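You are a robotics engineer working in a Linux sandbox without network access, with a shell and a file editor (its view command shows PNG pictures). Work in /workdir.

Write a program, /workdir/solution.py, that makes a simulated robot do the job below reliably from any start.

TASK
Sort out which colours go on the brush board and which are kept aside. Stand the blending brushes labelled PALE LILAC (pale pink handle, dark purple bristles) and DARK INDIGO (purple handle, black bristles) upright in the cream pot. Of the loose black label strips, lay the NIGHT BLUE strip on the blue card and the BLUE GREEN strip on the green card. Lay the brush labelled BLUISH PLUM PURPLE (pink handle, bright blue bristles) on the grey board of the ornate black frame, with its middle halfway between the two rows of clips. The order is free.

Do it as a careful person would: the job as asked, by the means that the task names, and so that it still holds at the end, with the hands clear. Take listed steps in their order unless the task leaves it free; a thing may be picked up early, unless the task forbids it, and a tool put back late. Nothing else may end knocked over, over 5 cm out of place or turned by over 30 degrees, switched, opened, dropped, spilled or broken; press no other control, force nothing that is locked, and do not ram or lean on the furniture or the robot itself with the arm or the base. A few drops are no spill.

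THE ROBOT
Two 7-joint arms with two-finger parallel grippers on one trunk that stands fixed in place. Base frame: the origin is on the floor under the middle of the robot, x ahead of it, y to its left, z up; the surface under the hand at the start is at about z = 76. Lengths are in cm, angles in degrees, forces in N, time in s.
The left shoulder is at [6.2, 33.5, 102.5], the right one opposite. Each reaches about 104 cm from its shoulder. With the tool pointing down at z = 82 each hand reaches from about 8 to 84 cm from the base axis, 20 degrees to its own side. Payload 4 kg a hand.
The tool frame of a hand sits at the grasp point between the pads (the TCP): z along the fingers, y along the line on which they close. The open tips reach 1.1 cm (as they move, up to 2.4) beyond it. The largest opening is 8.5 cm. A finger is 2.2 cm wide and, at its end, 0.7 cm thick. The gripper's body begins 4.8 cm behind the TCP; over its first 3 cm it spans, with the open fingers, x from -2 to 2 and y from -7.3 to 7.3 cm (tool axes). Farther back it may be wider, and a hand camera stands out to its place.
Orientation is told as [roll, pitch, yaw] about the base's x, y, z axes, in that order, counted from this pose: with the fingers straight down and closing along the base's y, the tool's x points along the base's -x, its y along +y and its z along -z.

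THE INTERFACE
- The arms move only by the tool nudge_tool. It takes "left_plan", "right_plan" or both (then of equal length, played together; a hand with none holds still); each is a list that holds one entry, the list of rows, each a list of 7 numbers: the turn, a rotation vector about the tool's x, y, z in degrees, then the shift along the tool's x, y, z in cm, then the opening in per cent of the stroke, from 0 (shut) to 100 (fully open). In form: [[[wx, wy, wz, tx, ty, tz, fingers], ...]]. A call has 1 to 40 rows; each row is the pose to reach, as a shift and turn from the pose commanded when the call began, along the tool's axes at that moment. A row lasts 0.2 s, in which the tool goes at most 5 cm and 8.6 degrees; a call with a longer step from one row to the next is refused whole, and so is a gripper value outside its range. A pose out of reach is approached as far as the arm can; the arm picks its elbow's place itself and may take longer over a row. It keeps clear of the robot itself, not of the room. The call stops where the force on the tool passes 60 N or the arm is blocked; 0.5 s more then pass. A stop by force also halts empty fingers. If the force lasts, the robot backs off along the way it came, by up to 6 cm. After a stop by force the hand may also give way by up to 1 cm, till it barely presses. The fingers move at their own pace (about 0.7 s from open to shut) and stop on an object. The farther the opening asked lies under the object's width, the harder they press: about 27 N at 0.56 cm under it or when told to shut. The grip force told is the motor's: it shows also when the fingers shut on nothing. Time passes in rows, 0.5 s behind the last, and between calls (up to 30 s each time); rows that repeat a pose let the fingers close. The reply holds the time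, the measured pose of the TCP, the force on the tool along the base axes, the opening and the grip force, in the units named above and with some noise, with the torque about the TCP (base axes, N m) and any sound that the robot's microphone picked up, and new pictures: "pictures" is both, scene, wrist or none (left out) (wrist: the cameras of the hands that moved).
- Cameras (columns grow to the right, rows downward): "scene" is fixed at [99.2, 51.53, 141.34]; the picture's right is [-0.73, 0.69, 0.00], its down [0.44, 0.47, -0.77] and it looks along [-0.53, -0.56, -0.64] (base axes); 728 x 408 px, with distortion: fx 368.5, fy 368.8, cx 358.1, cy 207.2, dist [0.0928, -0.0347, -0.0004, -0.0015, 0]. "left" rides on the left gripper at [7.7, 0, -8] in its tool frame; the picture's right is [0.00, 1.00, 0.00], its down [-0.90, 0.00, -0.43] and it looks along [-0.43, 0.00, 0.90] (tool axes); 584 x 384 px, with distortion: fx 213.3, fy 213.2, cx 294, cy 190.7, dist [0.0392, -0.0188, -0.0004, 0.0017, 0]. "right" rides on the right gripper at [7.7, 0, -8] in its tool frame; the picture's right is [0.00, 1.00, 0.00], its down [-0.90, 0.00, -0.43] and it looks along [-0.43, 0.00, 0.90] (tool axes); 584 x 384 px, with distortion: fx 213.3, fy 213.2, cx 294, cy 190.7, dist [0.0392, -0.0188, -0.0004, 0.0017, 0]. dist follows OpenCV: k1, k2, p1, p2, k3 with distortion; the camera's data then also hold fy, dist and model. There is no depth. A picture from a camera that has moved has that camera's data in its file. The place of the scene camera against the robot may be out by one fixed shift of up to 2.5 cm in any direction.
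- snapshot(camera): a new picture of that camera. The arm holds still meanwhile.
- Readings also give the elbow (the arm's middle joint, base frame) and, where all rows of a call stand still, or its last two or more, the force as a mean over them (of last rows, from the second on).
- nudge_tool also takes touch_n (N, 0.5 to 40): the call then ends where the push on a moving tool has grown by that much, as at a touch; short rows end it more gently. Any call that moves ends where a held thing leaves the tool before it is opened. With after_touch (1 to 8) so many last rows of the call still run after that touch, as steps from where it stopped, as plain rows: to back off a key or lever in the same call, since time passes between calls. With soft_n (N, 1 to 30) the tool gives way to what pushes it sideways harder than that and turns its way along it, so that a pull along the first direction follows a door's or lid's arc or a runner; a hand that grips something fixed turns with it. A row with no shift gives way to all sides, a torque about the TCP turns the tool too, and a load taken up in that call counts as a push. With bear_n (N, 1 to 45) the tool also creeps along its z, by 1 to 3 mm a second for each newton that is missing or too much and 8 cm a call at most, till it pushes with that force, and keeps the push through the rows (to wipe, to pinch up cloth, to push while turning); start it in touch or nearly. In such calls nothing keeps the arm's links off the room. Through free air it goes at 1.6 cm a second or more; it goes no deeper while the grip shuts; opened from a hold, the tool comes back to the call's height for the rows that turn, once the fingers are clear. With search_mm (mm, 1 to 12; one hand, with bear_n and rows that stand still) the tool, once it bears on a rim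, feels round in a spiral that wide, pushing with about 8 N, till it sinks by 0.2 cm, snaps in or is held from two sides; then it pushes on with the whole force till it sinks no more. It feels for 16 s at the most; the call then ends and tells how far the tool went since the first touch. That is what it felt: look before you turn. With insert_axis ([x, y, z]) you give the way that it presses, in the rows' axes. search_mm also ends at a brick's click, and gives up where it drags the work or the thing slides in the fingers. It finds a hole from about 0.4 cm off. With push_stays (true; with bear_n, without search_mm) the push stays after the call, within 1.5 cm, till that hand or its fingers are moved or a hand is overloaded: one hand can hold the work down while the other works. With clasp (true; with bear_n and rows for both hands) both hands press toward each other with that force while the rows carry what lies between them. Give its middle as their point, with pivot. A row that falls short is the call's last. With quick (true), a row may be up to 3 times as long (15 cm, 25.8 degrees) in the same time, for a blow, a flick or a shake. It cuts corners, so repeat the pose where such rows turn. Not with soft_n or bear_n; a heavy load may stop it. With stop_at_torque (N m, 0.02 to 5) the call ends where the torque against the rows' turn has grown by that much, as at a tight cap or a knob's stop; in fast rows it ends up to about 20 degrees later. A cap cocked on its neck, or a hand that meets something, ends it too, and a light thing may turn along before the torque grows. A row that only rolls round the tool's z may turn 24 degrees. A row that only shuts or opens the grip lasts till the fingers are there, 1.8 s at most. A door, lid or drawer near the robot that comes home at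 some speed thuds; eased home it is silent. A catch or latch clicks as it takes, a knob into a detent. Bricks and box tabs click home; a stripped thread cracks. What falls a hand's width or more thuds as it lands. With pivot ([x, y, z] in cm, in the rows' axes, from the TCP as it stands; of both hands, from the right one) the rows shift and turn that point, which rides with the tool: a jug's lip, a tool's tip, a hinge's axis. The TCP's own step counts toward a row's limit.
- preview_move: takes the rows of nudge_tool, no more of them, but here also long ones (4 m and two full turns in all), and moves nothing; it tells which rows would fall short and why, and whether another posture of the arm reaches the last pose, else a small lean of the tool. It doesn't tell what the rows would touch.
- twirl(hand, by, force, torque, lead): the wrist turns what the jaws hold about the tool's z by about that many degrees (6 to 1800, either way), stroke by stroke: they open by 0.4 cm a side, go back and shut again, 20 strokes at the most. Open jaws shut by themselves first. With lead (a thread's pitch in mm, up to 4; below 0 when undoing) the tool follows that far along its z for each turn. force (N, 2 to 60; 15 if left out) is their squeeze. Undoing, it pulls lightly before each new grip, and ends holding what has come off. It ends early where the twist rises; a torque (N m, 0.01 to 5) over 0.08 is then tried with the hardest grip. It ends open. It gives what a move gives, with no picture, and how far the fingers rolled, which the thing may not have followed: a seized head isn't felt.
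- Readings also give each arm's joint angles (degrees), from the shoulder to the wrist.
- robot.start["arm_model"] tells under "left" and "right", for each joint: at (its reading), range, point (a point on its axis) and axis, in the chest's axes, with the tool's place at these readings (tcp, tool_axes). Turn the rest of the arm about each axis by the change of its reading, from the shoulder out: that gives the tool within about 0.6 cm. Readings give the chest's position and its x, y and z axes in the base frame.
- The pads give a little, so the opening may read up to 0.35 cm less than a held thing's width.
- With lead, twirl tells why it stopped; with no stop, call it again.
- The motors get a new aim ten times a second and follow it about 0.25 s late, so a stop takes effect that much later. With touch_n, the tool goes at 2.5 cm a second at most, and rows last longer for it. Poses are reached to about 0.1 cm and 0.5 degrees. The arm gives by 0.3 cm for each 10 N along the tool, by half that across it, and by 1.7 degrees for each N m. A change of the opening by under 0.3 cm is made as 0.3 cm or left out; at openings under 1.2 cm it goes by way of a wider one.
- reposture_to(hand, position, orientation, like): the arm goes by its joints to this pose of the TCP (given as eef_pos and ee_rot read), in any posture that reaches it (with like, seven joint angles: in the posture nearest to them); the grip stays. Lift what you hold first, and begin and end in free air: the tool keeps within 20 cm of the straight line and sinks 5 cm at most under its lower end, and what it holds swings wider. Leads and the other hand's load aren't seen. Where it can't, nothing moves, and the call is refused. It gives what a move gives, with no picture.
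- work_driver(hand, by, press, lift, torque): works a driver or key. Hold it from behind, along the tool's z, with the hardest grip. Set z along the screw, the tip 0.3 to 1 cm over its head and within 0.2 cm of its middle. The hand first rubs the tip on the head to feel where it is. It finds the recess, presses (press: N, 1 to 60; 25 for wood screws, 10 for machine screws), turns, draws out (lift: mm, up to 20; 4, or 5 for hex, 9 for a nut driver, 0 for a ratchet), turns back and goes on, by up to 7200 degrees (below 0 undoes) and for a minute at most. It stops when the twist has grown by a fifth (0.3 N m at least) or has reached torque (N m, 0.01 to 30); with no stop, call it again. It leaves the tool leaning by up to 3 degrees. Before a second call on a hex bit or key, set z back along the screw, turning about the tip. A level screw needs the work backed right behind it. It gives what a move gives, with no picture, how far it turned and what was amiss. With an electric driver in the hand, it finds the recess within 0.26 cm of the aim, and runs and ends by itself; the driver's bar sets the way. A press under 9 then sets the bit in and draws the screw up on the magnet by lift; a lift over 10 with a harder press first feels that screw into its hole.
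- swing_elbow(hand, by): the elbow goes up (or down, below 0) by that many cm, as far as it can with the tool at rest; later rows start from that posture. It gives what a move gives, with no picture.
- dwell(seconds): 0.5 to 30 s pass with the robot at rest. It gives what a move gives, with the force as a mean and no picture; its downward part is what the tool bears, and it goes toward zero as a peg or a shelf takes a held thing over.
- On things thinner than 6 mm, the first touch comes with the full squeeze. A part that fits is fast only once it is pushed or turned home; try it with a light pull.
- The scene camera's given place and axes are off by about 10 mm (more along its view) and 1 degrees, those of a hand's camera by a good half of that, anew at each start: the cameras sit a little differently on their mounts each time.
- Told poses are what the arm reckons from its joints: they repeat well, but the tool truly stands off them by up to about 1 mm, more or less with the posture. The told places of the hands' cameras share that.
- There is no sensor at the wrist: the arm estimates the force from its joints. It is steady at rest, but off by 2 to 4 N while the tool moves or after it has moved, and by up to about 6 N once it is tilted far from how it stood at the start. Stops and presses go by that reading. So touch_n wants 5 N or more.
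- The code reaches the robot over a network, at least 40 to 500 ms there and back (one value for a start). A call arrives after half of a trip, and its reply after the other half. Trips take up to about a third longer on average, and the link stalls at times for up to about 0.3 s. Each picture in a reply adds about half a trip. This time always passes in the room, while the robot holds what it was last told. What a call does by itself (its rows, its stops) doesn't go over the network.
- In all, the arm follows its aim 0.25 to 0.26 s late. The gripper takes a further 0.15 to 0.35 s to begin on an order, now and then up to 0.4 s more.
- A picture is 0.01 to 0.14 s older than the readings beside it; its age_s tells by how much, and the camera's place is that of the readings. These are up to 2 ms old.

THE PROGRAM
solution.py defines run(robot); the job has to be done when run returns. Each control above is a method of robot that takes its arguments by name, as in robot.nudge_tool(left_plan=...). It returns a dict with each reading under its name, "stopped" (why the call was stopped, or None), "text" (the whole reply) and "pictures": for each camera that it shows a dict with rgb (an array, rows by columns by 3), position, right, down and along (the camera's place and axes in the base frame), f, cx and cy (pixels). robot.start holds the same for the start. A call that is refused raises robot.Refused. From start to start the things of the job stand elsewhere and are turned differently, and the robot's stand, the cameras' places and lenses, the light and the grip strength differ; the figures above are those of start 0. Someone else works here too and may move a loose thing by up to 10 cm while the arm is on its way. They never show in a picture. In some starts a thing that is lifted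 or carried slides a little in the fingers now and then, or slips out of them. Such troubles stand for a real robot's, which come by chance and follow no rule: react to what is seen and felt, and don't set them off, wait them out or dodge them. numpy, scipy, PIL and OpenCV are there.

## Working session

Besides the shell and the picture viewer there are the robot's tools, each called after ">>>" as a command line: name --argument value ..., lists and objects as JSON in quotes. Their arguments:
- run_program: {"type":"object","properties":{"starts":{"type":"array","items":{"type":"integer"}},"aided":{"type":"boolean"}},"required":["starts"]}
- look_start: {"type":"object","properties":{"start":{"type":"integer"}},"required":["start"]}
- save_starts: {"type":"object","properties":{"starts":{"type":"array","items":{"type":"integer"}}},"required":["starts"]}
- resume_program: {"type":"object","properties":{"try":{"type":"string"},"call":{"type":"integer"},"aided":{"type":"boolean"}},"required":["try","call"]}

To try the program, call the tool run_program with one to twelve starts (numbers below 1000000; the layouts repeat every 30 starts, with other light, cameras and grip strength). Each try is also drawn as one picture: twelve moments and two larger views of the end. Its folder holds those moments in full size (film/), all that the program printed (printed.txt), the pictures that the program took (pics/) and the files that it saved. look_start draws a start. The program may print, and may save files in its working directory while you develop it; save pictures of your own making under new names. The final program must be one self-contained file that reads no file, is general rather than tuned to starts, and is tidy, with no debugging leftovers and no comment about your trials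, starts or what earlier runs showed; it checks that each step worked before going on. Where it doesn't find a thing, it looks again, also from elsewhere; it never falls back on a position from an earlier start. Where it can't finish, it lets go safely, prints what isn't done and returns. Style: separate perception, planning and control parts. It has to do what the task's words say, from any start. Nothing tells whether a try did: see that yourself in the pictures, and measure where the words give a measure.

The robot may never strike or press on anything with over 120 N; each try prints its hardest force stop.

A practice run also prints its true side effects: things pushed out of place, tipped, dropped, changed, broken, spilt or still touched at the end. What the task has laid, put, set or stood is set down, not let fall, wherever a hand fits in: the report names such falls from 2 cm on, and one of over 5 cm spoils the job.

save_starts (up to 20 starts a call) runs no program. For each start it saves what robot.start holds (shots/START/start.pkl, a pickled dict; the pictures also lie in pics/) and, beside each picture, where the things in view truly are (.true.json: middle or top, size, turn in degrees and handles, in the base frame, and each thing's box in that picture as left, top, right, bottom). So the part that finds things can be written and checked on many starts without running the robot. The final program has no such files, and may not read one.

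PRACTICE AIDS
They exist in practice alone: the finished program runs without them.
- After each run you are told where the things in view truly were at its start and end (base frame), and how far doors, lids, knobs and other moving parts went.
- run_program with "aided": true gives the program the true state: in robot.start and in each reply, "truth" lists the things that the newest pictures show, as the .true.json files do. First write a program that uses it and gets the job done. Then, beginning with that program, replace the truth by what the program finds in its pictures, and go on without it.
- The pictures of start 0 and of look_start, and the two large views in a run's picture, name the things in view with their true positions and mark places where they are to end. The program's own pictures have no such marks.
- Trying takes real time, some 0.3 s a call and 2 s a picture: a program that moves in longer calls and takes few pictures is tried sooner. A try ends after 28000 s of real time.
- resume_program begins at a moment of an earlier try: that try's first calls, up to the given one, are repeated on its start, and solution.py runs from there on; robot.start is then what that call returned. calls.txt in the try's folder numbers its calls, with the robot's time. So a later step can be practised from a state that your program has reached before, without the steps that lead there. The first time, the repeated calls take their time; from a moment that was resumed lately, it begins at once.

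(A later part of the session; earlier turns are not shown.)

```bash
cd /workdir && sed -n 331,540p src/d_things.py && cat src/e_scene.py
```

```text
    strip, step = refined(strip, edge_contrast), 0.025
    points = grid(7.0, 0.33, step)
    profile = ndimage.gaussian_filter1d(view.sample(strip.pose.to_base(points))[0].mean(axis=2).min(axis=0), 2)
    beside = view.sample(strip.pose.to_base(edges[:2] * [1.0, 1.35, 1.0]))[0]
    ground, centre = np.median(beside.mean(axis=2)), len(profile) // 2
    black = np.median(profile[centre - 80:centre + 80])
    plain = (beside.mean(axis=2) > 0.55) & (np.ptp(beside, axis=2) < 0.26) & (handle_tint(beside) < 0.1)
    if black > 0.72 * ground or plain.mean() < 0.6:
        return None
    runs, _ = ndimage.label(ndimage.binary_closing(profile < (ground + black) / 2, iterations=4))
    if not runs[centre]:
        return None
    slope, ends = np.gradient(profile), []
    for cell, sign in zip(np.flatnonzero(runs == runs[centre])[[0, -1]], (-1, 1)):
        near = slice(max(cell - 8, 0), cell + 9)
        ends.append(np.average(points[0, near, 0], weights=np.maximum(sign * slope[near], 1e-6) ** 2))
    strip = replace(strip.adjusted(along=np.mean(ends)), size=(ends[1] - ends[0], STRIP_WIDTH))
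    colour = view.sample(strip.pose.to_base(grid(2.0, 0.3, 0.1)))[0].mean(axis=(0, 1))
    return strip if 4.5 < strip.size[0] < 9.5 and np.ptp(colour) < 0.16 and view.sees(strip.corners(0.2)) else None


@functools.lru_cache(maxsize=None)
def find_strips(view):
    """All loose black strips, whatever they read."""
    top = TopView(view, STRIP_Z, 0.15)
    ground = cv2.morphologyEx(top.grey, cv2.MORPH_CLOSE, disc(1.2 / top.step))
    dark = ramp(top.grey / np.maximum(ground, 0.01), 0.9, 0.6) * (ground > 0.5) * top.seen
    dark *= np.ptp(top.rgb, axis=2) < 0.2
    rough = pattern_peaks(top, dark, strip_pattern, 3.2, range(0, 180, 6), 0.5)
    strips = [measure_strip(view, Thing(middle, direction, (6.0, STRIP_WIDTH))) for middle, direction in rough]
    return distinct([strip for strip in strips if strip], 0.0)


@functools.lru_cache(maxsize=None)
def lettering(text, width, step):
    """The text drawn as on a strip, and the columns that each of its words takes."""
    canvas, starts = np.zeros((160, 90 * len(text)), np.uint8), [0]
    for word in text.split():
        cv2.putText(canvas, word, (starts[-1] + 6, 120), cv2.FONT_HERSHEY_COMPLEX, 3.0, 255, 4)
        starts.append(np.flatnonzero(canvas.any(axis=0))[-1] + 12)
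    x, y, w, h = cv2.boundingRect(canvas)
    size, margin = (round(width / step), round(LETTER_HEIGHT / step)), round(0.25 / step)
    ink = cv2.resize(np.float32(canvas[y:y + h, x:x + w]) / 255, size, interpolation=cv2.INTER_AREA)
    cuts = [0, *(margin + (start - x) * size[0] // w for start in starts[1:-1]), None]
    return np.pad(ink, [(round(0.05 / step),) * 2, (margin,) * 2]), list(map(slice, cuts, cuts[1:]))


def printed_face(view, strip, step):
    """The strip's face as a grey picture, straightened where the strip curls."""
    points = grid(strip.size[0] / 2 - 0.3, 0.36, step)

    def grey(across):
        return view.sample(strip.pose.to_base(points + [0.0, across, 0.0]))[0].mean(axis=2)

    fit = ndimage.gaussian_filter1d(grey(0.56) + grey(-0.56) - grey(0.36) - grey(-0.36), 0.2 / step, axis=1)
    along, across = points[0, :, 0], points[:, 0, 1]
    points[..., 1] += np.polyval(np.polyfit(along, across[fit.argmax(axis=0)], 2), along)
    return grey(0.0)[::-1]


def reads_as(view, strip, text):
    """How well the worst word of the text matches the strip's print, from -1 to 1."""
    step = 0.025

    def strokes(image, blur):
        smooth = ndimage.gaussian_filter(image, blur / step, mode="nearest")
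        return smooth - ndimage.gaussian_filter1d(smooth, 0.3 / step, axis=1, mode="nearest")

    printed = strokes(np.pad(printed_face(view, strip, step), [(0, 0), (12, 12)], mode="edge"), 0.025)
    blur = 0.9 * view.camera.to_local(strip.middle)[2] / view.focal[0]
    matches = [(-1.0, -1.0)]
    for stretch, image in itertools.product(np.arange(0.94, 1.065, 0.012), (printed, cv2.flip(printed, -1))):
        ink, words = lettering(text, stretch * LETTER_PITCH * len(text), step)
        if ink.shape[1] <= image.shape[1]:
            ink = strokes(ink, blur)
            _, whole, _, (x, y) = cv2.minMaxLoc(cv2.matchTemplate(image, ink, cv2.TM_CCOEFF_NORMED))
            under = image[y:y + ink.shape[0], x:x + ink.shape[1]]
            matches.append((whole, min(np.corrcoef(under[:, w].ravel(), ink[:, w].ravel())[0, 1] for w in words)))
    return float(max(matches)[1])


# ---------------------------------------------------------------- cards, pot and board

def rectangle_round(top, cells):
    middle, (length, width), direction = cv2.minAreaRect(np.float32(cells))
    if length < width:
        length, width, direction = width, length, direction + 90.0
    return Thing(top.to_base(middle), direction, (length * top.step, width * top.step), len(cells) * top.step ** 2)


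def find_card(view, colour):
    top = TopView(view, TABLE_Z, 0.15)
    mask = np.uint8(colour.covers(cv2.GaussianBlur(top.rgb, (0, 0), 1.5)) & top.seen)
    mask = cv2.morphologyEx(mask, cv2.MORPH_OPEN, disc(0.6 / top.step))
    mask = cv2.morphologyEx(mask, cv2.MORPH_CLOSE, disc(1.0 / top.step))
    cards = [rectangle_round(top, cells) for cells in top.blobs(mask > 0, 60.0)]
    return best_of(card for card in cards if card.size[0] < 20.0 and card.score > 0.75 * np.prod(card.size))


def card_is_there(view, card, colour):
    """Whether the colour ends along the card's outline, as far as that is seen."""
    points = card.pose.to_base(grid(card.size[0] / 2 + 2.0, card.size[1] / 2 + 2.0, 0.2))
    colours, seen = view.sample(points)
    coloured, depth = colour.covers(cv2.blur(colours, (3, 3))), card.depth_of(points)
    inside, outside = seen & (np.abs(depth - 1.3) < 0.7), seen & (depth < -0.6)
    return np.sum(inside & ~coloured) <= 0.2 * inside.sum() and np.sum(outside & coloured) <= 0.15 * outside.sum()


def fit_rim(view, pot):
    """The pot fitted to the inner edge of its rim; the score is the share of the edge that fits."""
    ring = np.array([heading(angle) for angle in range(0, 360, 4)])
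    radii = POT_RADIUS - POT_WALL + np.arange(-0.5, 0.4, 0.025)
    colours, seen = view.sample(pot.middle + radii[:, None, None] * ring)
    slopes = ndimage.gaussian_filter1d(colours.mean(axis=2), 3, axis=0, order=1, mode="nearest") / 0.025
    edges, sharp = radii[slopes.argmax(axis=0)], (slopes.max(axis=0) > 0.3) & seen.all(axis=0)

    def misses(x):
        return np.r_[(ring[:, :2] @ x[:2] + POT_RADIUS - POT_WALL + x[2] - edges)[sharp], x[2]]

    x = np.zeros(3)
    for scale in (0.2, 0.08):
        x = optimize.least_squares(misses, x, loss="cauchy", f_scale=scale).x
    return replace(pot, middle=pot.middle + x * [1, 1, 0], score=np.sum(np.abs(misses(x)) < 0.2) / len(ring))


@functools.lru_cache(maxsize=None)
def find_pot(view):
    """The pot, with the middle of its rim."""
    top = TopView(view, RIM_Z, 0.15)
    cream = np.float32(SHADED_CREAM.covers(cv2.GaussianBlur(top.rgb, (0, 0), 1.5)) & top.seen)
    radius = np.linalg.norm(grid(5.0, 5.0, top.step), axis=2) - (POT_RADIUS - POT_WALL)
    filled = cv2.filter2D(cream, -1, np.float32(radius < 0) / np.sum(radius < 0))
    edged = cv2.filter2D(top.grey, -1, balanced(np.abs(radius - 0.17) < 0.17, np.abs(radius + 0.25) < 0.2))
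    rough = [Thing(top.points[cell], 0.0, (2 * POT_RADIUS,) * 2)
             for cell in peaks(top, edged * (filled > 0.25), 0.15, 1.0)[:4]]
    pot = best_of(fit_rim(view, pot) for pot in rough)
    return pot if pot and pot.score > 0.55 else None


def leaning_axes(towards, lean):
    """Axes of a brush on its foot that leans the way its bristles face."""
    return turn(UP, towards + 180.0) @ turn([0, 1, 0], -90.0 - lean)


def standing_pose(pot, towards, lean):
    """The pose of a brush that stands on the pot's floor with its neck at the rim."""
    foot_radius = POT_RADIUS - POT_WALL - 0.55 - (RIM_Z - POT_FLOOR_Z) * np.tan(np.radians(lean))
    foot = at_height(pot.middle, POT_FLOOR_Z) + foot_radius * heading(towards)
    return pose_with(FOOT, foot, leaning_axes(towards, lean))


def find_standing_brush(view, pot, handle, bristles):
    """The rough pose of a brush whose handle comes up from inside the pot and over its rim, or None."""
    top = TopView(view, RIM_Z, 0.1, (pot.middle[:2] - 9.0, pot.middle[:2] + 9.0))
    colours = cv2.blur(top.rgb, (3, 3))
    on_handle = replace(handle, saturation=(0.17, 1.0), value=(0.1, 2.0)).covers(colours)
    for cells in top.blobs(ndimage.binary_dilation(on_handle | bristles.covers(colours)), 2.0, whole=False):
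        offsets = top.to_base(cells[on_handle[cells[:, 1], cells[:, 0]]]) - pot.middle
        radii = np.linalg.norm(offsets, axis=1)
        if np.sum(radii < POT_RADIUS - 0.7) * top.step ** 2 > 0.6:
            towards = bearing(offsets[radii > np.percentile(radii, 95) - 1.5].mean(axis=0))
            foot = np.percentile(offsets @ heading(towards), 2)
            return standing_pose(pot, towards, np.interp(foot, [-0.7, 1.7], [32.0, 5.0]))
    return None


def find_lane(view, board):
    """The part between two rows of colourless marks: what has colour is a brush, not a clip."""
    step = 0.1
    points = grid(board.size[0] / 2 - 1.5, board.size[1] / 2 - 1.5, step)
    colours, seen = view.sample(board.pose.to_base(points))
    grey = np.uint8(np.clip(150 * cv2.GaussianBlur(colours.mean(axis=2), (0, 0), 1.0), 0, 255))
    colourful = ndimage.binary_dilation(np.ptp(cv2.blur(colours, (3, 3)), axis=2) > 0.14, disc(0.8 / step))
    marks = ramp(np.float32(cv2.absdiff(grey, cv2.medianBlur(grey, 51))), 8.0, 35.0) * (seen & ~colourful)
    lanes = []
    for axis, places in enumerate((points[0, :, 0], points[:, 0, 1])):
        bands = [band.sum(axis=axis) * step for band in np.array_split(marks, 5, axis=axis)]
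        counts = np.median(ndimage.gaussian_filter1d(bands, 0.6 / step, mode="constant"), axis=0)
        first = np.argmax(counts)
        second = np.argmax(counts * (np.abs(places - places[first]) > 10.0))
        between = counts[min(first, second):max(first, second) + 1]
        middle = board.pose.to_base(np.eye(3)[axis] * (places[first] + places[second]) / 2)
        size = board.size[1 - axis], abs(places[first] - places[second])
        lanes.append(Thing(at_height(middle, BOARD_Z), board.direction + 90.0 * (1 - axis), size,
                           counts[second] - 2 * np.median(between)))
    return best_of(lane for lane in lanes if lane.score > 0.2)


def find_board(view):
    """The biggest patch that the black frame runs round, if it has two rows of clips."""
    top = TopView(view, BOARD_Z + 0.6, 0.2)
    black = cv2.morphologyEx(np.uint8(top.grey < 0.4) & top.seen, cv2.MORPH_CLOSE, disc(0.6 / top.step))
    black = cv2.morphologyEx(black, cv2.MORPH_OPEN, disc(0.9 / top.step))
    patches = [rectangle_round(top, cells) for cells in top.blobs(black == 0, 400.0, whole=False)]

    def framed(patch):
        corners = patch.corners(1.0)
        colours, seen = view.sample(np.linspace(corners, np.roll(corners, 1, axis=0), 20))
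        return np.mean((colours.mean(axis=2) < 0.4) & seen) > 0.55

    patch = best_of(patch for patch in patches if patch.size[0] < 50.0 and framed(patch))
    lane = patch and find_lane(view, patch)
    return lane and Board(**vars(patch), lane=lane)


# ======================================================================
# Perception: what is known of the scene
# ======================================================================

READING_DISTANCE = 11.5
LEGIBLE_DEPTH = 14.5
FAIR_READING = 0.54
CLEAR_CONTRAST = 0.19
UPRIGHT_WITHIN = 20.0


@dataclass(frozen=True)
class Brush:
    name: str
    handle: Colour
    bristles: Colour
    look_distance = 21.0

    def find(self, view, scene):
        brush = self._find_at(view, scene, TABLE_Z)
        if brush and BOARD in scene.things and scene.things[BOARD].depth_of(brush.middle) > 0.0:
            return self._find_at(view, scene, BOARD_Z)
        return brush

    def _find_at(self, view, scene, floor):
        """By its colours; once it may have fallen and hide its bristles, also as the brush that has rolled over."""
        brush = find_brush(view, floor, self.handle, self.bristles)
        if self not in scene.handled:
            return brush
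        rough = [brush] if brush else [other for other in find_handles(view, floor)
                                       if has_handle(view, other, self.handle) and not scene.is_other(other, self)]
        fits = [fit_roll(view, each, self.bristles) for each in rough]
        return best_of(fit for fit in fits if fit.roll and fit.score > 0.58 and not scene.is_other(fit, self)) or brush

    def is_there(self, view, scene):
        return brush_is_there(view, scene.things[self], self.bristles)


@dataclass(frozen=True)
class Strip:
    name: str
    look_distance = 15.0

    def find(self, view, scene):
        """Only where it is known to lie: anywhere else it has to be read first."""
        known = scene.things.get(self)
        return known and best_of(strip for strip in find_strips(view)
                                 if coincide(strip, known, 1.4) and abs(strip.size[0] - known.size[0]) < 0.5)

    def is_there(self, view, scene):
        strip = self.find(view, scene)
        return bool(strip) and coincide(strip, scene.things[self], 0.7)


@dataclass(frozen=True)
class Card:
    name: str
    colour: Colour
    look_distance = 28.0

    def find(self, view, scene):
        return find_card(view, self.colour)

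    def is_there(self, view, scene):
        return card_is_there(view, scene.things[self], self.colour)


@dataclass(frozen=True)
class Landmark:
    name: str
    finder: Callable
    look_distance: float

    def find(self, view, scene):
        return self.finder(view)


POT = Landmark("cream pot", find_pot, 20.0)
BOARD = Landmark("grey board", find_board, 36.0)


class Scene:
    """The latest sighting of each item, the other brushes and strips, and where the table is bare."""

    STEP = 0.25

    def __init__(self):
        self.things = {}
        self.standing = {}
        self.handled = set()
        self.bystanders = []
        self.unread = []
        self.readings = []
        self.cells = plane_points(WORK_AREA, TABLE_Z, self.STEP)
        self.bare = np.zeros(self.cells.shape[:2], bool)

    def note(self, item, thing):
        if item is POT and POT in self.things:
            shift = thing.middle - self.things[POT].middle
            self.standing = {brush: pose.shifted(shift) for brush, pose in self.standing.items()}
        self.things[item] = thing
        self.bystanders = [other for other in self.bystanders if not is_same(thing, other)]

    def note_lifted(self, item):
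        self.bare |= self.things[item].depth_of(self.cells) > 0.0

    def note_drawn_out(self, brush):
        """It is held from behind, so it can be laid down only on its bristles."""
        del self.standing[brush]
        self.things[brush] = replace(self.things[brush], roll=180)

    def note_moved(self, item, pose):
        thing = self.things[item]
        self.things[item] = replace(thing, middle=at_height(pose.p, thing.middle[2]), direction=bearing(pose.R[:, 0]))

    def note_view(self, view):
        """Keep track of what the hands must stay clear of."""
        if view.camera.p[2] > RIM_Z + 10.0 and (pot := find_pot(view)):
            if POT not in self.things or ground_distance(pot.middle, self.things[POT].middle) > 1.0:
                self.note(POT, pot)
        top, rays = TopView(view, TABLE_Z, self.STEP, WORK_AREA), unit(view.camera.p - self.cells)
        shown = top.seen & (rays[..., 2] > 0.62)
        for height in np.linspace(0.0, RIM_Z - TABLE_Z, 4) if POT in self.things else ():
            passing = self.cells + rays * height / rays[..., 2:] - self.things[POT].middle
            shown &= np.linalg.norm(passing[..., :2], axis=-1) > POT_RADIUS + 0.8
        self.bare[shown] = TABLE_WHITE.covers(cv2.blur(top.rgb, (3, 3)))[shown]

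    def note_survey(self, items, views):
        """Keep, for each item, what the nearest of the views that show it says."""
        for view in views:
            self.note_view(view)
            self.note_bystanders(view, find_handles(view, TABLE_Z) + find_strips(view))
        for item in items:
            sightings = [(np.linalg.norm(view.camera.p - thing.middle), thing)
                         for view in views if (thing := item.find(view, self))]
            if sightings:
                self.note(item, min(sightings, key=lambda sighting: sighting[0])[1])

    def note_bystanders(self, view, things):
        new = [thing for thing in distinct(things, 0.0)
               if unit(view.camera.p - thing.middle)[2] > 0.7 and not self.is_other(thing, None)]
        self.bystanders += new
        self.unread += filter(is_strip, new)

    def note_readings(self, view, items):
        self.note_bystanders(view, find_strips(view))
        legible = [strip for strip in find_strips(view) if view.camera.to_local(strip.middle)[2] < LEGIBLE_DEPTH
                   and unit(view.camera.p - strip.middle)[2] > 0.76]
        self.readings += [(strip, {item: reads_as(view, strip, item.name) for item in items}) for strip in legible
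                          if not any(is_same(strip, named) for named in self.things.values())]

    def name_strips(self):
        """Give each missing item the strip that reads best as it, over all close views of that strip."""
        ranked = []
        for strip, matches in self.readings:
            same = [other_matches for other, other_matches in self.readings if is_same(strip, other)]
            ranked += [((matches[item] + np.mean([each[item] for each in same])) / 2, item, strip) for item in matches]
        for match, item, strip in sorted(ranked, key=lambda entry: -entry[0]):
            if match > FAIR_READING and item not in self.things and strip in dict(self.readings):
                self.note(item, strip)
                self.readings = [reading for reading in self.readings if not is_same(strip, reading[0])]

    def stands_upright(self, brush):
        return brush in self.standing and self.standing[brush].R[2, 0] > np.cos(np.radians(UPRIGHT_WITHIN))

    def is_other(self, thing, item):
        """Whether the thing lies just where something other than the item is known to lie."""
        known = self.bystanders + [other for key, other in self.things.items() if key != item]
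        return any(is_same(thing, other) for other in known)
```

```bash
cd /workdir && cat src/g_kin.py src/h_plan.py
```

```text
# ======================================================================
# Planning
# ======================================================================


@dataclass
class Posture:
    joints: np.ndarray
    ease: float


class ArmModel:
    """Closed-form postures of a shoulder-elbow-wrist arm, with the elbow up."""

    SWIVELS = np.radians(np.arange(-30.0, 66.0, 5.0))
    STRETCH_RESERVE = 0.5
    TRUNK_CLEARANCE = 16.0
    ARM_CLEARANCE = 24.0

    def __init__(self, start, side):
        model = start["arm_model"][side]
        points = np.array(list(model["point"]) + [model["tcp"]], float)
        axes, tool = unit(model["axis"]), np.array(model["tool_axes"], float).T
        for j, reading in enumerate(model["at"]):
            undo = turn(axes[j], -reading)
            points[j + 1:] = (points[j + 1:] - points[j]) @ undo.T + points[j]
            axes[j + 1:] = axes[j + 1:] @ undo.T
            tool = undo @ tool
        self.shoulder = at_height(points[0], points[1, 2]) + start["chest position"]
        self.upper, self.fore, self.hand = np.diff(points[[1, 3, 5, 7], 2])
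        self.signs = np.sign(axes[:, 1] + axes[:, 2])
        self.tool_at_zero = tool
        self.limits = np.array(model["range"], float)
        self.limits[5, 0] = 5.0  # a straight wrist may flip over
        self.outward = np.sign(self.shoulder[1])
        self.barred = []

    def poses_at(self, joints):
        angles, frames, points = np.radians(joints * self.signs), Rotation.identity(len(joints)), self.shoulder
        for k, length in enumerate((self.upper, self.fore, self.hand)):
            frames = frames * Rotation.from_euler("ZY", angles[:, 2 * k:2 * k + 2])
            points = points + frames.apply(length * UP)
        frames = frames * Rotation.from_euler("Z", angles[:, 6:])
        return list(map(Pose, points, frames.as_matrix() @ self.tool_at_zero))

    def posture(self, pose):
        """The posture farthest from the joints' ends, or None if out of reach."""
        span = pose.p - self.hand * pose.R[:, 2] - self.shoulder
        length = np.linalg.norm(span)
        if not self.upper - self.fore < length < self.upper + self.fore - self.STRETCH_RESERVE:
            return None
        wrist, other_shoulder = self.shoulder + span, self.shoulder * [1, -1, 1]
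        if np.hypot(*wrist[:2]) < self.TRUNK_CLEARANCE or ground_distance(wrist, other_shoulder) < self.ARM_CLEARANCE:
            return None
        if any(np.all(np.less(pose.gap_to(barred), (2.0, 10.0))) for barred in self.barred):
            return None
        along = span / length
        above = unit(UP - along * along[2])
        aside = self.outward * np.cross(above, along)
        foot = (self.upper ** 2 + length ** 2 - self.fore ** 2) / (2 * length)
        ring = np.outer(np.cos(self.SWIVELS), above) + np.outer(np.sin(self.SWIVELS), aside)
        elbows = foot * along + np.sqrt(self.upper ** 2 - foot ** 2) * ring
        frames, joints = Rotation.identity(len(elbows)), []
        for link in (unit(elbows), unit(span - elbows), pose.R[:, 2].copy()):
            v = frames.apply(link, inverse=True)
            pair = np.c_[np.arctan2(v[:, 1], v[:, 0]), np.arccos(np.clip(v[:, 2], -1, 1))]
            frames = frames * Rotation.from_euler("ZY", pair)
            joints.append(pair)
        v = frames.apply(pose.R @ self.tool_at_zero[0], inverse=True)
        joints = np.degrees(np.c_[np.hstack(joints), np.arctan2(v[:, 1], v[:, 0])]) * self.signs
        room = np.minimum(joints - self.limits[:, 0], self.limits[:, 1] - joints).min(axis=1)
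        ease = np.minimum(room, min(25.0, 8.0 + 3.0 * (self.upper + self.fore - length)))
        ease -= 0.15 * np.abs(np.degrees(self.SWIVELS) - 15.0)
        ease[(room < 3.0) | (elbows[:, 2] < 0.0)] = -np.inf
        best = np.argmax(ease)
        return Posture(joints[best], ease[best]) if np.isfinite(ease[best]) else None

    def ease(self, *poses):
        """The least ease of these poses; minus infinity if one is out of reach."""
        least = np.inf
        for pose in poses:
            posture = self.posture(pose)
            if posture is None:
                return -np.inf
            least = min(least, posture.ease)
        return least

    def lifted(self, pose, by):
        """The pose raised straight up, or swung up where the arm can't do that."""
        return pose.raised(by) if self.posture(pose.raised(by)) else self.swung_up(pose, by)

    def swung_up(self, pose, by):
        """The pose turned about the shoulder till it is so much higher."""
        arm = pose.p - self.shoulder
        before, after = np.degrees(np.arcsin(np.clip((arm[2] + np.array([0.0, by])) / np.linalg.norm(arm), -1, 1)))
        swing = turn(unit(np.cross(arm, UP)), after - before)
        return Pose(self.shoulder + swing @ arm, swing @ pose.R)


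# ---------------------------------------------------------------- shapes and obstacles

LOW_THING_Z = TABLE_Z + 3.3
UNKNOWN_THING_Z = TABLE_Z + 6.5
FRAME_WIDTH = 11.0
CLEARANCE = 1.2
POT_BERTH = 11.0


def hand_points(opening):
    """Points all over the gripper, its camera and the wrist, in the tool frame."""
    points = []
    for back in np.r_[0.0:7.0:1.0, 7.0:30.0:2.5]:
        depth = np.interp(back, [0, 3.5, 4.5, 9, 12], [1.1, 1.1, 2.0, 2.0, 4.5])
        width = min(opening / 2 + np.interp(back, [0, 2, 4.5, 7, 10], [0.7, 1.0, 1.6, 3.5, 6.0]), 7.3)
        points.append([depth, width / 3, 1.0] * grid(1, 3, 1.0, tip_reach(opening) - back))
    points += [CAMERA_ON_TOOL + [2.5, 1.5, 1.0] * grid(1, 3, 1.0, z) for z in (-3.5, 1.2)]
    return np.reshape(points, (-1, 3))


def brush_points():
    """Points all over a brush, in its own frame."""
    handle = [(x, side * np.interp(x, *HANDLE_OUTLINE), z)
              for x in np.linspace(FOOT[0], 3.5, 12) for side in (-1, 1) for z in (0.1, 0.9)]
    head = [(HEAD[0] + 1.85 * x, 1.3 * y, z)
            for x, y, _ in map(heading, range(0, 360, 45)) for z in (0.1, 1.1, 2.1)]
    return np.array(handle + head)


def strip_points(strip):
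    """Points on a strip that arches between the fingertips, in its own frame."""
    along = np.linspace(-1.0, 1.0, 7)
    return np.array([(u * strip.size[0] / 2, y, 1.5 * (1 - u * u)) for u in along for y in (-0.8, 0.8)])


class Obstacles:
    """How high things may stand on the table, as far as the scene tells, but for the item in hand."""

    def __init__(self, scene, in_hand=None):
        self.cells, self.step = scene.cells, scene.STEP
        known = [(item, thing) for item, thing in scene.things.items() if item not in (in_hand, *scene.standing)]
        known.sort(key=lambda entry: not isinstance(entry[0], Card))
        known += [(None, thing) for thing in scene.bystanders]
        depths = [thing.depth_of(self.cells) for _, thing in known]
        deepest = np.max([np.full(scene.bare.shape, -np.inf), *depths], axis=0)
        taken = ~scene.bare
        if in_hand in scene.things:
            taken &= scene.things[in_hand].depth_of(self.cells) < -1.0
        # Pale parts of a strange thing look like table, so its other parts are joined up.
        taken |= cv2.morphologyEx(np.uint8(taken & (deepest < -1.2)), cv2.MORPH_CLOSE, disc(2.0 / self.step)) > 0
        bulky = cv2.morphologyEx(np.uint8(taken), cv2.MORPH_OPEN, disc(1.7 / self.step))
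        tops = np.where(bulky, UNKNOWN_THING_Z, TABLE_Z)
        for (item, thing), depth in zip(known, depths):
            if isinstance(item, Card):
                tops[depth > -0.8] = TABLE_Z
            elif item is BOARD:
                tops[(depth > -FRAME_WIDTH) & (tops > TABLE_Z) | (depth > 0.0)] = LOW_THING_Z
            elif thing.size == BRUSH_SIZE:
                tops[depth > -1.2] = LOW_THING_Z
        self.tops = ndimage.maximum_filter(tops, int(2.0 / self.step), mode="constant", cval=UNKNOWN_THING_Z)
        self.tops_nearby = ndimage.maximum_filter(self.tops, int(4.0 / self.step))
        patches, _ = ndimage.label(ndimage.distance_transform_edt(~taken & (deepest < 0.0)) * self.step > 1.0)
        table = patches == 1 + np.argmax(np.bincount(patches.ravel(), minlength=2)[1:])
        self.room = ndimage.distance_transform_edt(np.pad(table, 1))[1:-1, 1:-1] * self.step
        self.pot = scene.things.get(POT)
        self.standing = np.reshape([pose.to_base(brush_points())
                                    for item, pose in scene.standing.items() if item is not in_hand], (-1, 3))

    def _under(self, values, points):
        cells = (np.asarray(points)[:, 1::-1] - self.cells[0, 0, 1::-1]) / self.step
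        return ndimage.map_coordinates(values, cells.T, order=0, mode="nearest")

    def _from_pot_axis(self, points):
        return np.linalg.norm(points[:, :2] - self.pot.middle[:2], axis=1)

    def room_round(self, points):
        """How far the table is bare round all of these points."""
        return self._under(self.room, points).min()

    def lift_for(self, points, pot_margin):
        """How far the points have to rise to be in free air, passing the pot and its brushes by this margin."""
        floor = np.maximum(self._under(self.tops_nearby, points) + CLEARANCE, LOW_THING_Z)
        if self.pot:
            top, radius = (RIM_Z + 6.0, POT_RADIUS + 2.5) if len(self.standing) else (RIM_Z, POT_RADIUS)
            floor[self._from_pot_axis(points) < radius + pot_margin] = top + 2 * CLEARANCE
        return max(np.max(floor - points[:, 2]), 0.0)

    def are_above_things(self, points):
        return bool(np.all(points[:, 2] > self._under(self.tops, points)))

    def gap_to_pot(self, points):
        if not self.pot:
            return np.inf
        return np.maximum(self._from_pot_axis(points) - POT_RADIUS, points[:, 2] - RIM_Z).min()

    def gap_to_standing(self, points):
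        """How near the points pass the brushes in the pot when they come down from above."""
        gaps = points[:, None] - self.standing
        gaps[..., 2] = np.maximum(gaps[..., 2], 0.0)
        return np.linalg.norm(gaps, axis=2).min(initial=np.inf)


# ---------------------------------------------------------------- routes and looks

def plan_route(model, start, goal, body, obstacles):
    """Poses from start to goal, as the joints would go, lifted over what is in the way."""
    postures = [model.posture(pose) for pose in (start, goal)]
    if not all(postures):
        return None
    shift, angle = start.gap_to(goal)
    if shift < 12.0 and angle < 30.0 and abs(postures[0].joints[6] - postures[1].joints[6]) < 90.0:
        poses = [start.towards(goal, share) for share in np.linspace(0.0, 1.0, 2 + int(shift / 3.0))]
    else:
        fine = model.poses_at(np.linspace(postures[0].joints, postures[1].joints, 150))
        effort = np.cumsum([0.0] + [np.max(np.divide(a.gap_to(b), (3.0, 6.5))) for a, b in zip(fine, fine[1:])])
        marks = np.searchsorted(effort, np.linspace(0.0, effort[-1], 2 + int(effort[-1]))[1:-1])
        poses = [start, *(fine[mark] for mark in marks), goal]
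        if start.R[:, 2] @ goal.R[:, 2] > 0.9:
            steady = map(Pose.pointed, poses, np.linspace(start.R[:, 2], goal.R[:, 2], len(poses)))
            poses = [better if model.posture(better) else pose for pose, better in zip(poses, steady)]
    heights = np.linspace(start.p[2], goal.p[2], len(poses))
    poses = [model.lifted(pose, z - pose.p[2]) for pose, z in zip(poses, heights)]
    lifts = np.array([obstacles.lift_for(pose.to_base(body), min(shift + 1.0, POT_BERTH)) for pose in poses])
    floors = ndimage.maximum_filter1d(np.where(lifts > 0.0, heights + lifts, 0.0), 5, mode="nearest")
    floors = np.minimum(np.maximum.accumulate(floors), np.maximum.accumulate(floors[::-1])[::-1])
    route = [model.lifted(pose, max(floor - pose.p[2], 0.0)) for pose, floor in zip(poses, floors)]
    return route[int(floors[0] <= start.p[2]):] + [goal]


def plan_look(model, joints, outline, distance, body, obstacles, tried, lowest_angle):
    """A pose from which the camera sees the outline, as near and as squarely as can be, away from those tried.

    Angles in the picture count from the fingers' direction towards the fingertips.
    """
    for reach in distance * np.array([1.0, 1.15, 1.35, 1.6, 2.0]):
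        options = []
        for facing, pitch, aim in itertools.product(range(0, 360, 20), range(-20, 50, 10), (-5, 4, 13)):
            spot = CAMERA_ON_TOOL + reach * turn([0, 1, 0], -aim)[:, 2]
            pose = pose_with(spot, outline.mean(axis=0), tool_axes(facing, pitch))
            rays = pose.to_local(outline) - CAMERA_ON_TOOL
            angles = np.degrees(np.arctan2(-rays[:, 0], rays[:, 2]))
            if angles.min() < -13.0 or angles.max() > lowest_angle or obstacles.lift_for(pose.to_base(body), 3.5) > 0:
                continue
            if posture := model.posture(pose):
                way = np.abs(posture.joints - joints).max()
                repeats = sum(np.linalg.norm(pose.to_base(CAMERA_ON_TOOL) - camera) < 0.25 * reach for camera in tried)
                options.append((min(posture.ease, 15.0) - 0.8 * abs(pitch - aim) - 0.08 * way - 25.0 * repeats, pose))
        if options:
            return max(options, key=lambda option: option[0])[1]
    return None


def survey_poses(model):
    """Views over an arm's half of the table, turned against each other so that they calibrate its camera."""
    side = model.outward
    views = [((40, 22), 42, 195, 18), ((56, 12), 30, -90, 5), ((62, 18), 36, 0, 22), ((54, 12), 30, 70, 20)]
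    return [pose_with(CAMERA_ON_TOOL, (x, side * y, TABLE_Z + height), tool_axes(side * facing, pitch))
            for (x, y), height, facing, pitch in views]


def search_spots(near):
    """Spots all over the table, the nearest first."""
    spots = [np.array([x, y, TABLE_Z]) for x in (32.0, 54.0, 76.0) for y in (-39.0, -13.0, 13.0, 39.0)]
    return sorted(spots, key=lambda spot: ground_distance(spot, near))


# ---------------------------------------------------------------- grips and places

GOOD_MERIT = 20.0
HOVER = 5.0
CARRY = 4.0
POT_ENTRY = RIM_Z - POT_FLOOR_Z + 2.5
POT_RETREAT = 5.0
STRIP_SQUEEZE = 0.4
STANDING_TILT = 55.0
STANDING_LEAN = 4.5
HOLDS = [  # place along the brush, its width there, and the opening that clears it
    (NECK[0], 0.75, 1.8), (-3.5, 1.5, 3.0), (HEAD[0], 2.4, 3.8), (-0.5, 1.0, 2.6)]
STANDING_HOLD = (HEAD[0] - 0.8, 2.5, 4.0)


@dataclass(eq=False)
class Grip:
    """A way to hold a thing."""

    tool: Pose  # in the thing's frame
    points: np.ndarray  # of the thing, in the tool's frame
    width: float  # of the thing between the pads
    opening: float  # with which the fingers come and go
    needs_room: bool = False  # whether the fingers too, not only the gripper's body, must be well clear of all else
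    cost: float = 0.0
    turn_cost: float = 0.0  # for each degree that the thing is turned in this grip

    def hand(self):
        return hand_points(self.opening)

    def bulk(self):
        return self.hand if self.needs_room else self.hand[self.hand[:, 2] < tip_reach(self.opening) - 6.9]

    def body(self):
        return np.vstack([self.hand, self.points])

    def swung(self, degrees):
        """The grip after the thing has swung between the pads."""
        swing = Pose(np.zeros(3), turn(PAD_AXIS, degrees))
        return replace(self, tool=self.tool @ swing.inverse(), points=swing.to_base(self.points))


@dataclass(eq=False)
class Place:
    """A pose in which a thing may be put down."""

    pose: Pose
    cost: float = 0.0
    in_pot: bool = False


@dataclass(eq=False)
class Transfer:
    side: str
    grip: Grip
    place: Place
    merit: float


def brush_grip(brush, hold, tilt, reverse, sideways=0.0, **traits):
    """Across the brush with the fingertips just off the table, tilted towards the foot.

    The camera is on the side of the head or, in reverse, on that of the foot.
    """
    (along, width, opening), lying = hold, attitude(brush.roll)
    left, right = (brush_extent(along, side * lying.R[1]) for side in (1, -1))
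    across = lying.to_base(NECK)[1] + (left - right) / 2
    axes = turn(LENGTHWISE, sideways) @ tool_axes(0.0, -tilt) @ turn(UP, 180.0 * reverse)
    height = 0.1 + np.abs(axes[2, :2]) @ [FINGER_WIDTH / 2, opening / 2 + FINGER_THICKNESS]
    tool = lying.inverse() @ pose_with(tip_reach(1.0) * UP, [along, across, height], axes)
    return Grip(tool, tool.to_local(brush_points()), width, opening, **traits)


def laying_grips(brush, misses):
    """By the neck, where the fingers fit in between brushes that lie side by side; after a miss, by another part."""
    along, width, opening = HOLDS[misses % len(HOLDS)]
    tilts = [*itertools.product((0, -7, 7, -14, 14, -21), (False, True)), (-45, False), (30, True), (50, True)]
    return [brush_grip(brush, (along - max(0.1 + 0.025 * tilt, 0.0), width, opening), tilt, reverse, sideways,
                       cost=0.4 * (abs(tilt) + abs(sideways)) + 8.0 * reverse)
            for tilt, reverse in tilts for sideways in ((0, -22, 22) if along == HEAD[0] else (0,))]


def standing_grips(brush):
    """By the head and from beyond it, so that the hand stays outside the pot."""
    return [brush_grip(brush, STANDING_HOLD, STANDING_TILT, reverse=True, needs_room=True)]


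def righting_grips(pot, leaning):
    """From above, by what juts over the rim of a brush that leans across the pot."""
    towards = bearing(leaning.R[:, 0])
    tips = pot.middle + (POT_RADIUS + 0.9) * heading(towards) + 0.7 * UP
    grips = []
    for opening in (5.0, 4.0):
        tool = leaning.inverse() @ pose_with(tip_reach(1.0) * UP, tips, tool_axes(towards + 180.0))
        grips.append(Grip(tool, tool.to_local(brush_points()), STANDING_HOLD[1], opening, cost=-opening))
    return grips


def strip_grips(strip):
    """By its two ends: it arches a little and springs flat again, where a pinch would crease it.

    It should be turned little, or it goes askew between the pads and rolls over.
    """
    width, opening = strip.size[0] - STRIP_SQUEEZE, strip.size[0] + 0.9
    opening = opening if opening < FULL_OPENING - 0.4 else FULL_OPENING  # the jaws make no finer step
    tools = [pose_with(tip_reach(width) * UP, (TABLE_Z - STRIP_Z) * UP, tool_axes(facing)) for facing in (90.0, -90.0)]
    return [Grip(tool, tool.to_local(strip_points(strip)), width, opening, turn_cost=0.2) for tool in tools]


def rolled(pose, degrees):
    """The pose of a lying thing rolled about its length, and lifted by what that lowers its side."""
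    return Pose(pose.p + 1.3 * abs(np.sin(np.radians(degrees))) * UP, pose.R @ turn(LENGTHWISE, degrees))


def card_places(card):
    """Near the card's middle, rolled a little where the reach wants it."""
    return [Place(rolled(card.adjusted(along, 0.0, degrees).pose.at_height(STRIP_Z), roll),
                  4.0 * abs(along) + 4.0 * abs(np.sin(np.radians(degrees))) + 1.5 * abs(roll))
            for roll in (0, -9, 9) for along in (0.0, -2.0, 2.0) for degrees in range(0, 360, 30)]


def lane_places(lane, brush):
    """Along the rows of clips, rolled a little where the reach wants it."""
    return [Place(rolled(lane.adjusted(degrees=degrees).pose, roll) @ attitude(brush.roll), 0.8 * abs(roll))
            for degrees in (0, 180) for roll in range(-24, 25, 4)]


def pot_places(pot):
    """All but upright, with the bristles outward: their weight keeps the neck against the rim."""
    return [Place(standing_pose(pot, towards, STANDING_LEAN), in_pot=True) for towards in range(0, 360, 10)]


def approach_to(place, grip):
    """The tool's pose above a place; over the pot, with the brush's foot well inside the rim."""
    tool = place.pose @ grip.tool
    if place.in_pot:
        return tool.raised(POT_ENTRY).shifted(-1.8 * heading(bearing(place.pose.R[:, 2])))
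    return tool.raised(CARRY)


def resting_places(thing, bound_for, obstacles):
    """Places where the thing could lie on bare table, the least out of its way first."""
    places = []
    for middle in obstacles.cells[::16, ::16][obstacles.room[::16, ::16] > 2.5]:
        way = ground_distance(middle, thing.middle) + 0.5 * ground_distance(middle, bound_for)
        for degrees in range(-150, 181, 30):
            pose = Pose(at_height(middle, STRIP_Z if is_strip(thing) else TABLE_Z),
                        turn(UP, thing.direction + degrees))
            room = obstacles.room_round(pose.to_base(grid(thing.size[0] / 2, 0.0, 1.5)[0]))
            if room > 2.5:
                places.append(Place(pose @ attitude(thing.roll), 0.25 * way + 0.01 * abs(degrees) - min(room, 5.0)))
    return sorted(places, key=lambda place: place.cost)


@functools.lru_cache(maxsize=4096)
def rate_place(model, grip, place, obstacles):
    """How well the arm gets a thing to this place, or from it; minus infinity if it can't."""
    tool = place.pose @ grip.tool
    if place.in_pot:
        poses = tool, approach_to(place, grip), tool.raised(POT_ENTRY + 6.0), tool.backed(POT_RETREAT)
        gap = obstacles.gap_to_standing(tool.to_base(grip.body))
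    elif obstacles.are_above_things(tool.to_base(grip.bulk)):
        poses, hand = (tool.raised(-1.0), tool.raised(HOVER)), tool.to_base(grip.hand)
        gap = obstacles.gap_to_pot(hand)
        gap = min(gap, obstacles.gap_to_standing(hand)) if gap < 9.0 else gap
    else:
        return -np.inf
    return min(model.ease(*poses), 20.0) + 8.0 * min(gap - 2.0, 0.0) - place.cost if gap > 0.4 else -np.inf


def plan_place(model, start, grip, places, obstacles):
    """The best of the places for a thing that is gripped at `start`, with its merit."""
    best, origin = (-np.inf, None), model.posture(start)
    for place in places:
        merit, tool = rate_place(model, grip, place, obstacles), place.pose @ grip.tool
        if merit > best[0] and origin and (posture := model.posture(tool)):
            ways = np.abs(posture.joints - origin.joints)
            merit -= 0.04 * ways.max() + grip.turn_cost * max(start.gap_to(tool)[1], ways[6] - 40.0)
        if merit > best[0]:
            best = merit, place
    return best


def plan_transfer(models, lying, grips, places, obstacles):
    """The best arm, grip and place for moving a thing from the pose `lying`, or None."""
    transfers = []
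    for (side, model), grip in itertools.product(models.items(), grips):
        picking = rate_place(model, grip, Place(lying), obstacles)
        if np.isfinite(picking):
            placing, place = plan_place(model, lying @ grip.tool, grip, places, obstacles)
            if place:
                transfers.append(Transfer(side, grip, place, picking + placing - grip.cost))
    return max(transfers, key=lambda transfer: transfer.merit, default=None)


def plan_staging(models, thing, first_grips, grips, places, obstacles):
    """A place on bare table to which the thing can be moved, and from which it can go on to one of the places."""
    options = []
    for stage in resting_places(thing, places[0].pose.p, obstacles):
        if onward := plan_transfer(models, stage.pose, grips, places, obstacles):
            if there := plan_transfer(models, thing.rolled_pose, first_grips, [stage], obstacles):
                options.append((there.merit + 1.5 * onward.merit + 3.0 * (there.side == onward.side), stage))
        if len(options) >= 40:
            break
    return max(options, key=lambda option: option[0])[1] if options else None
```

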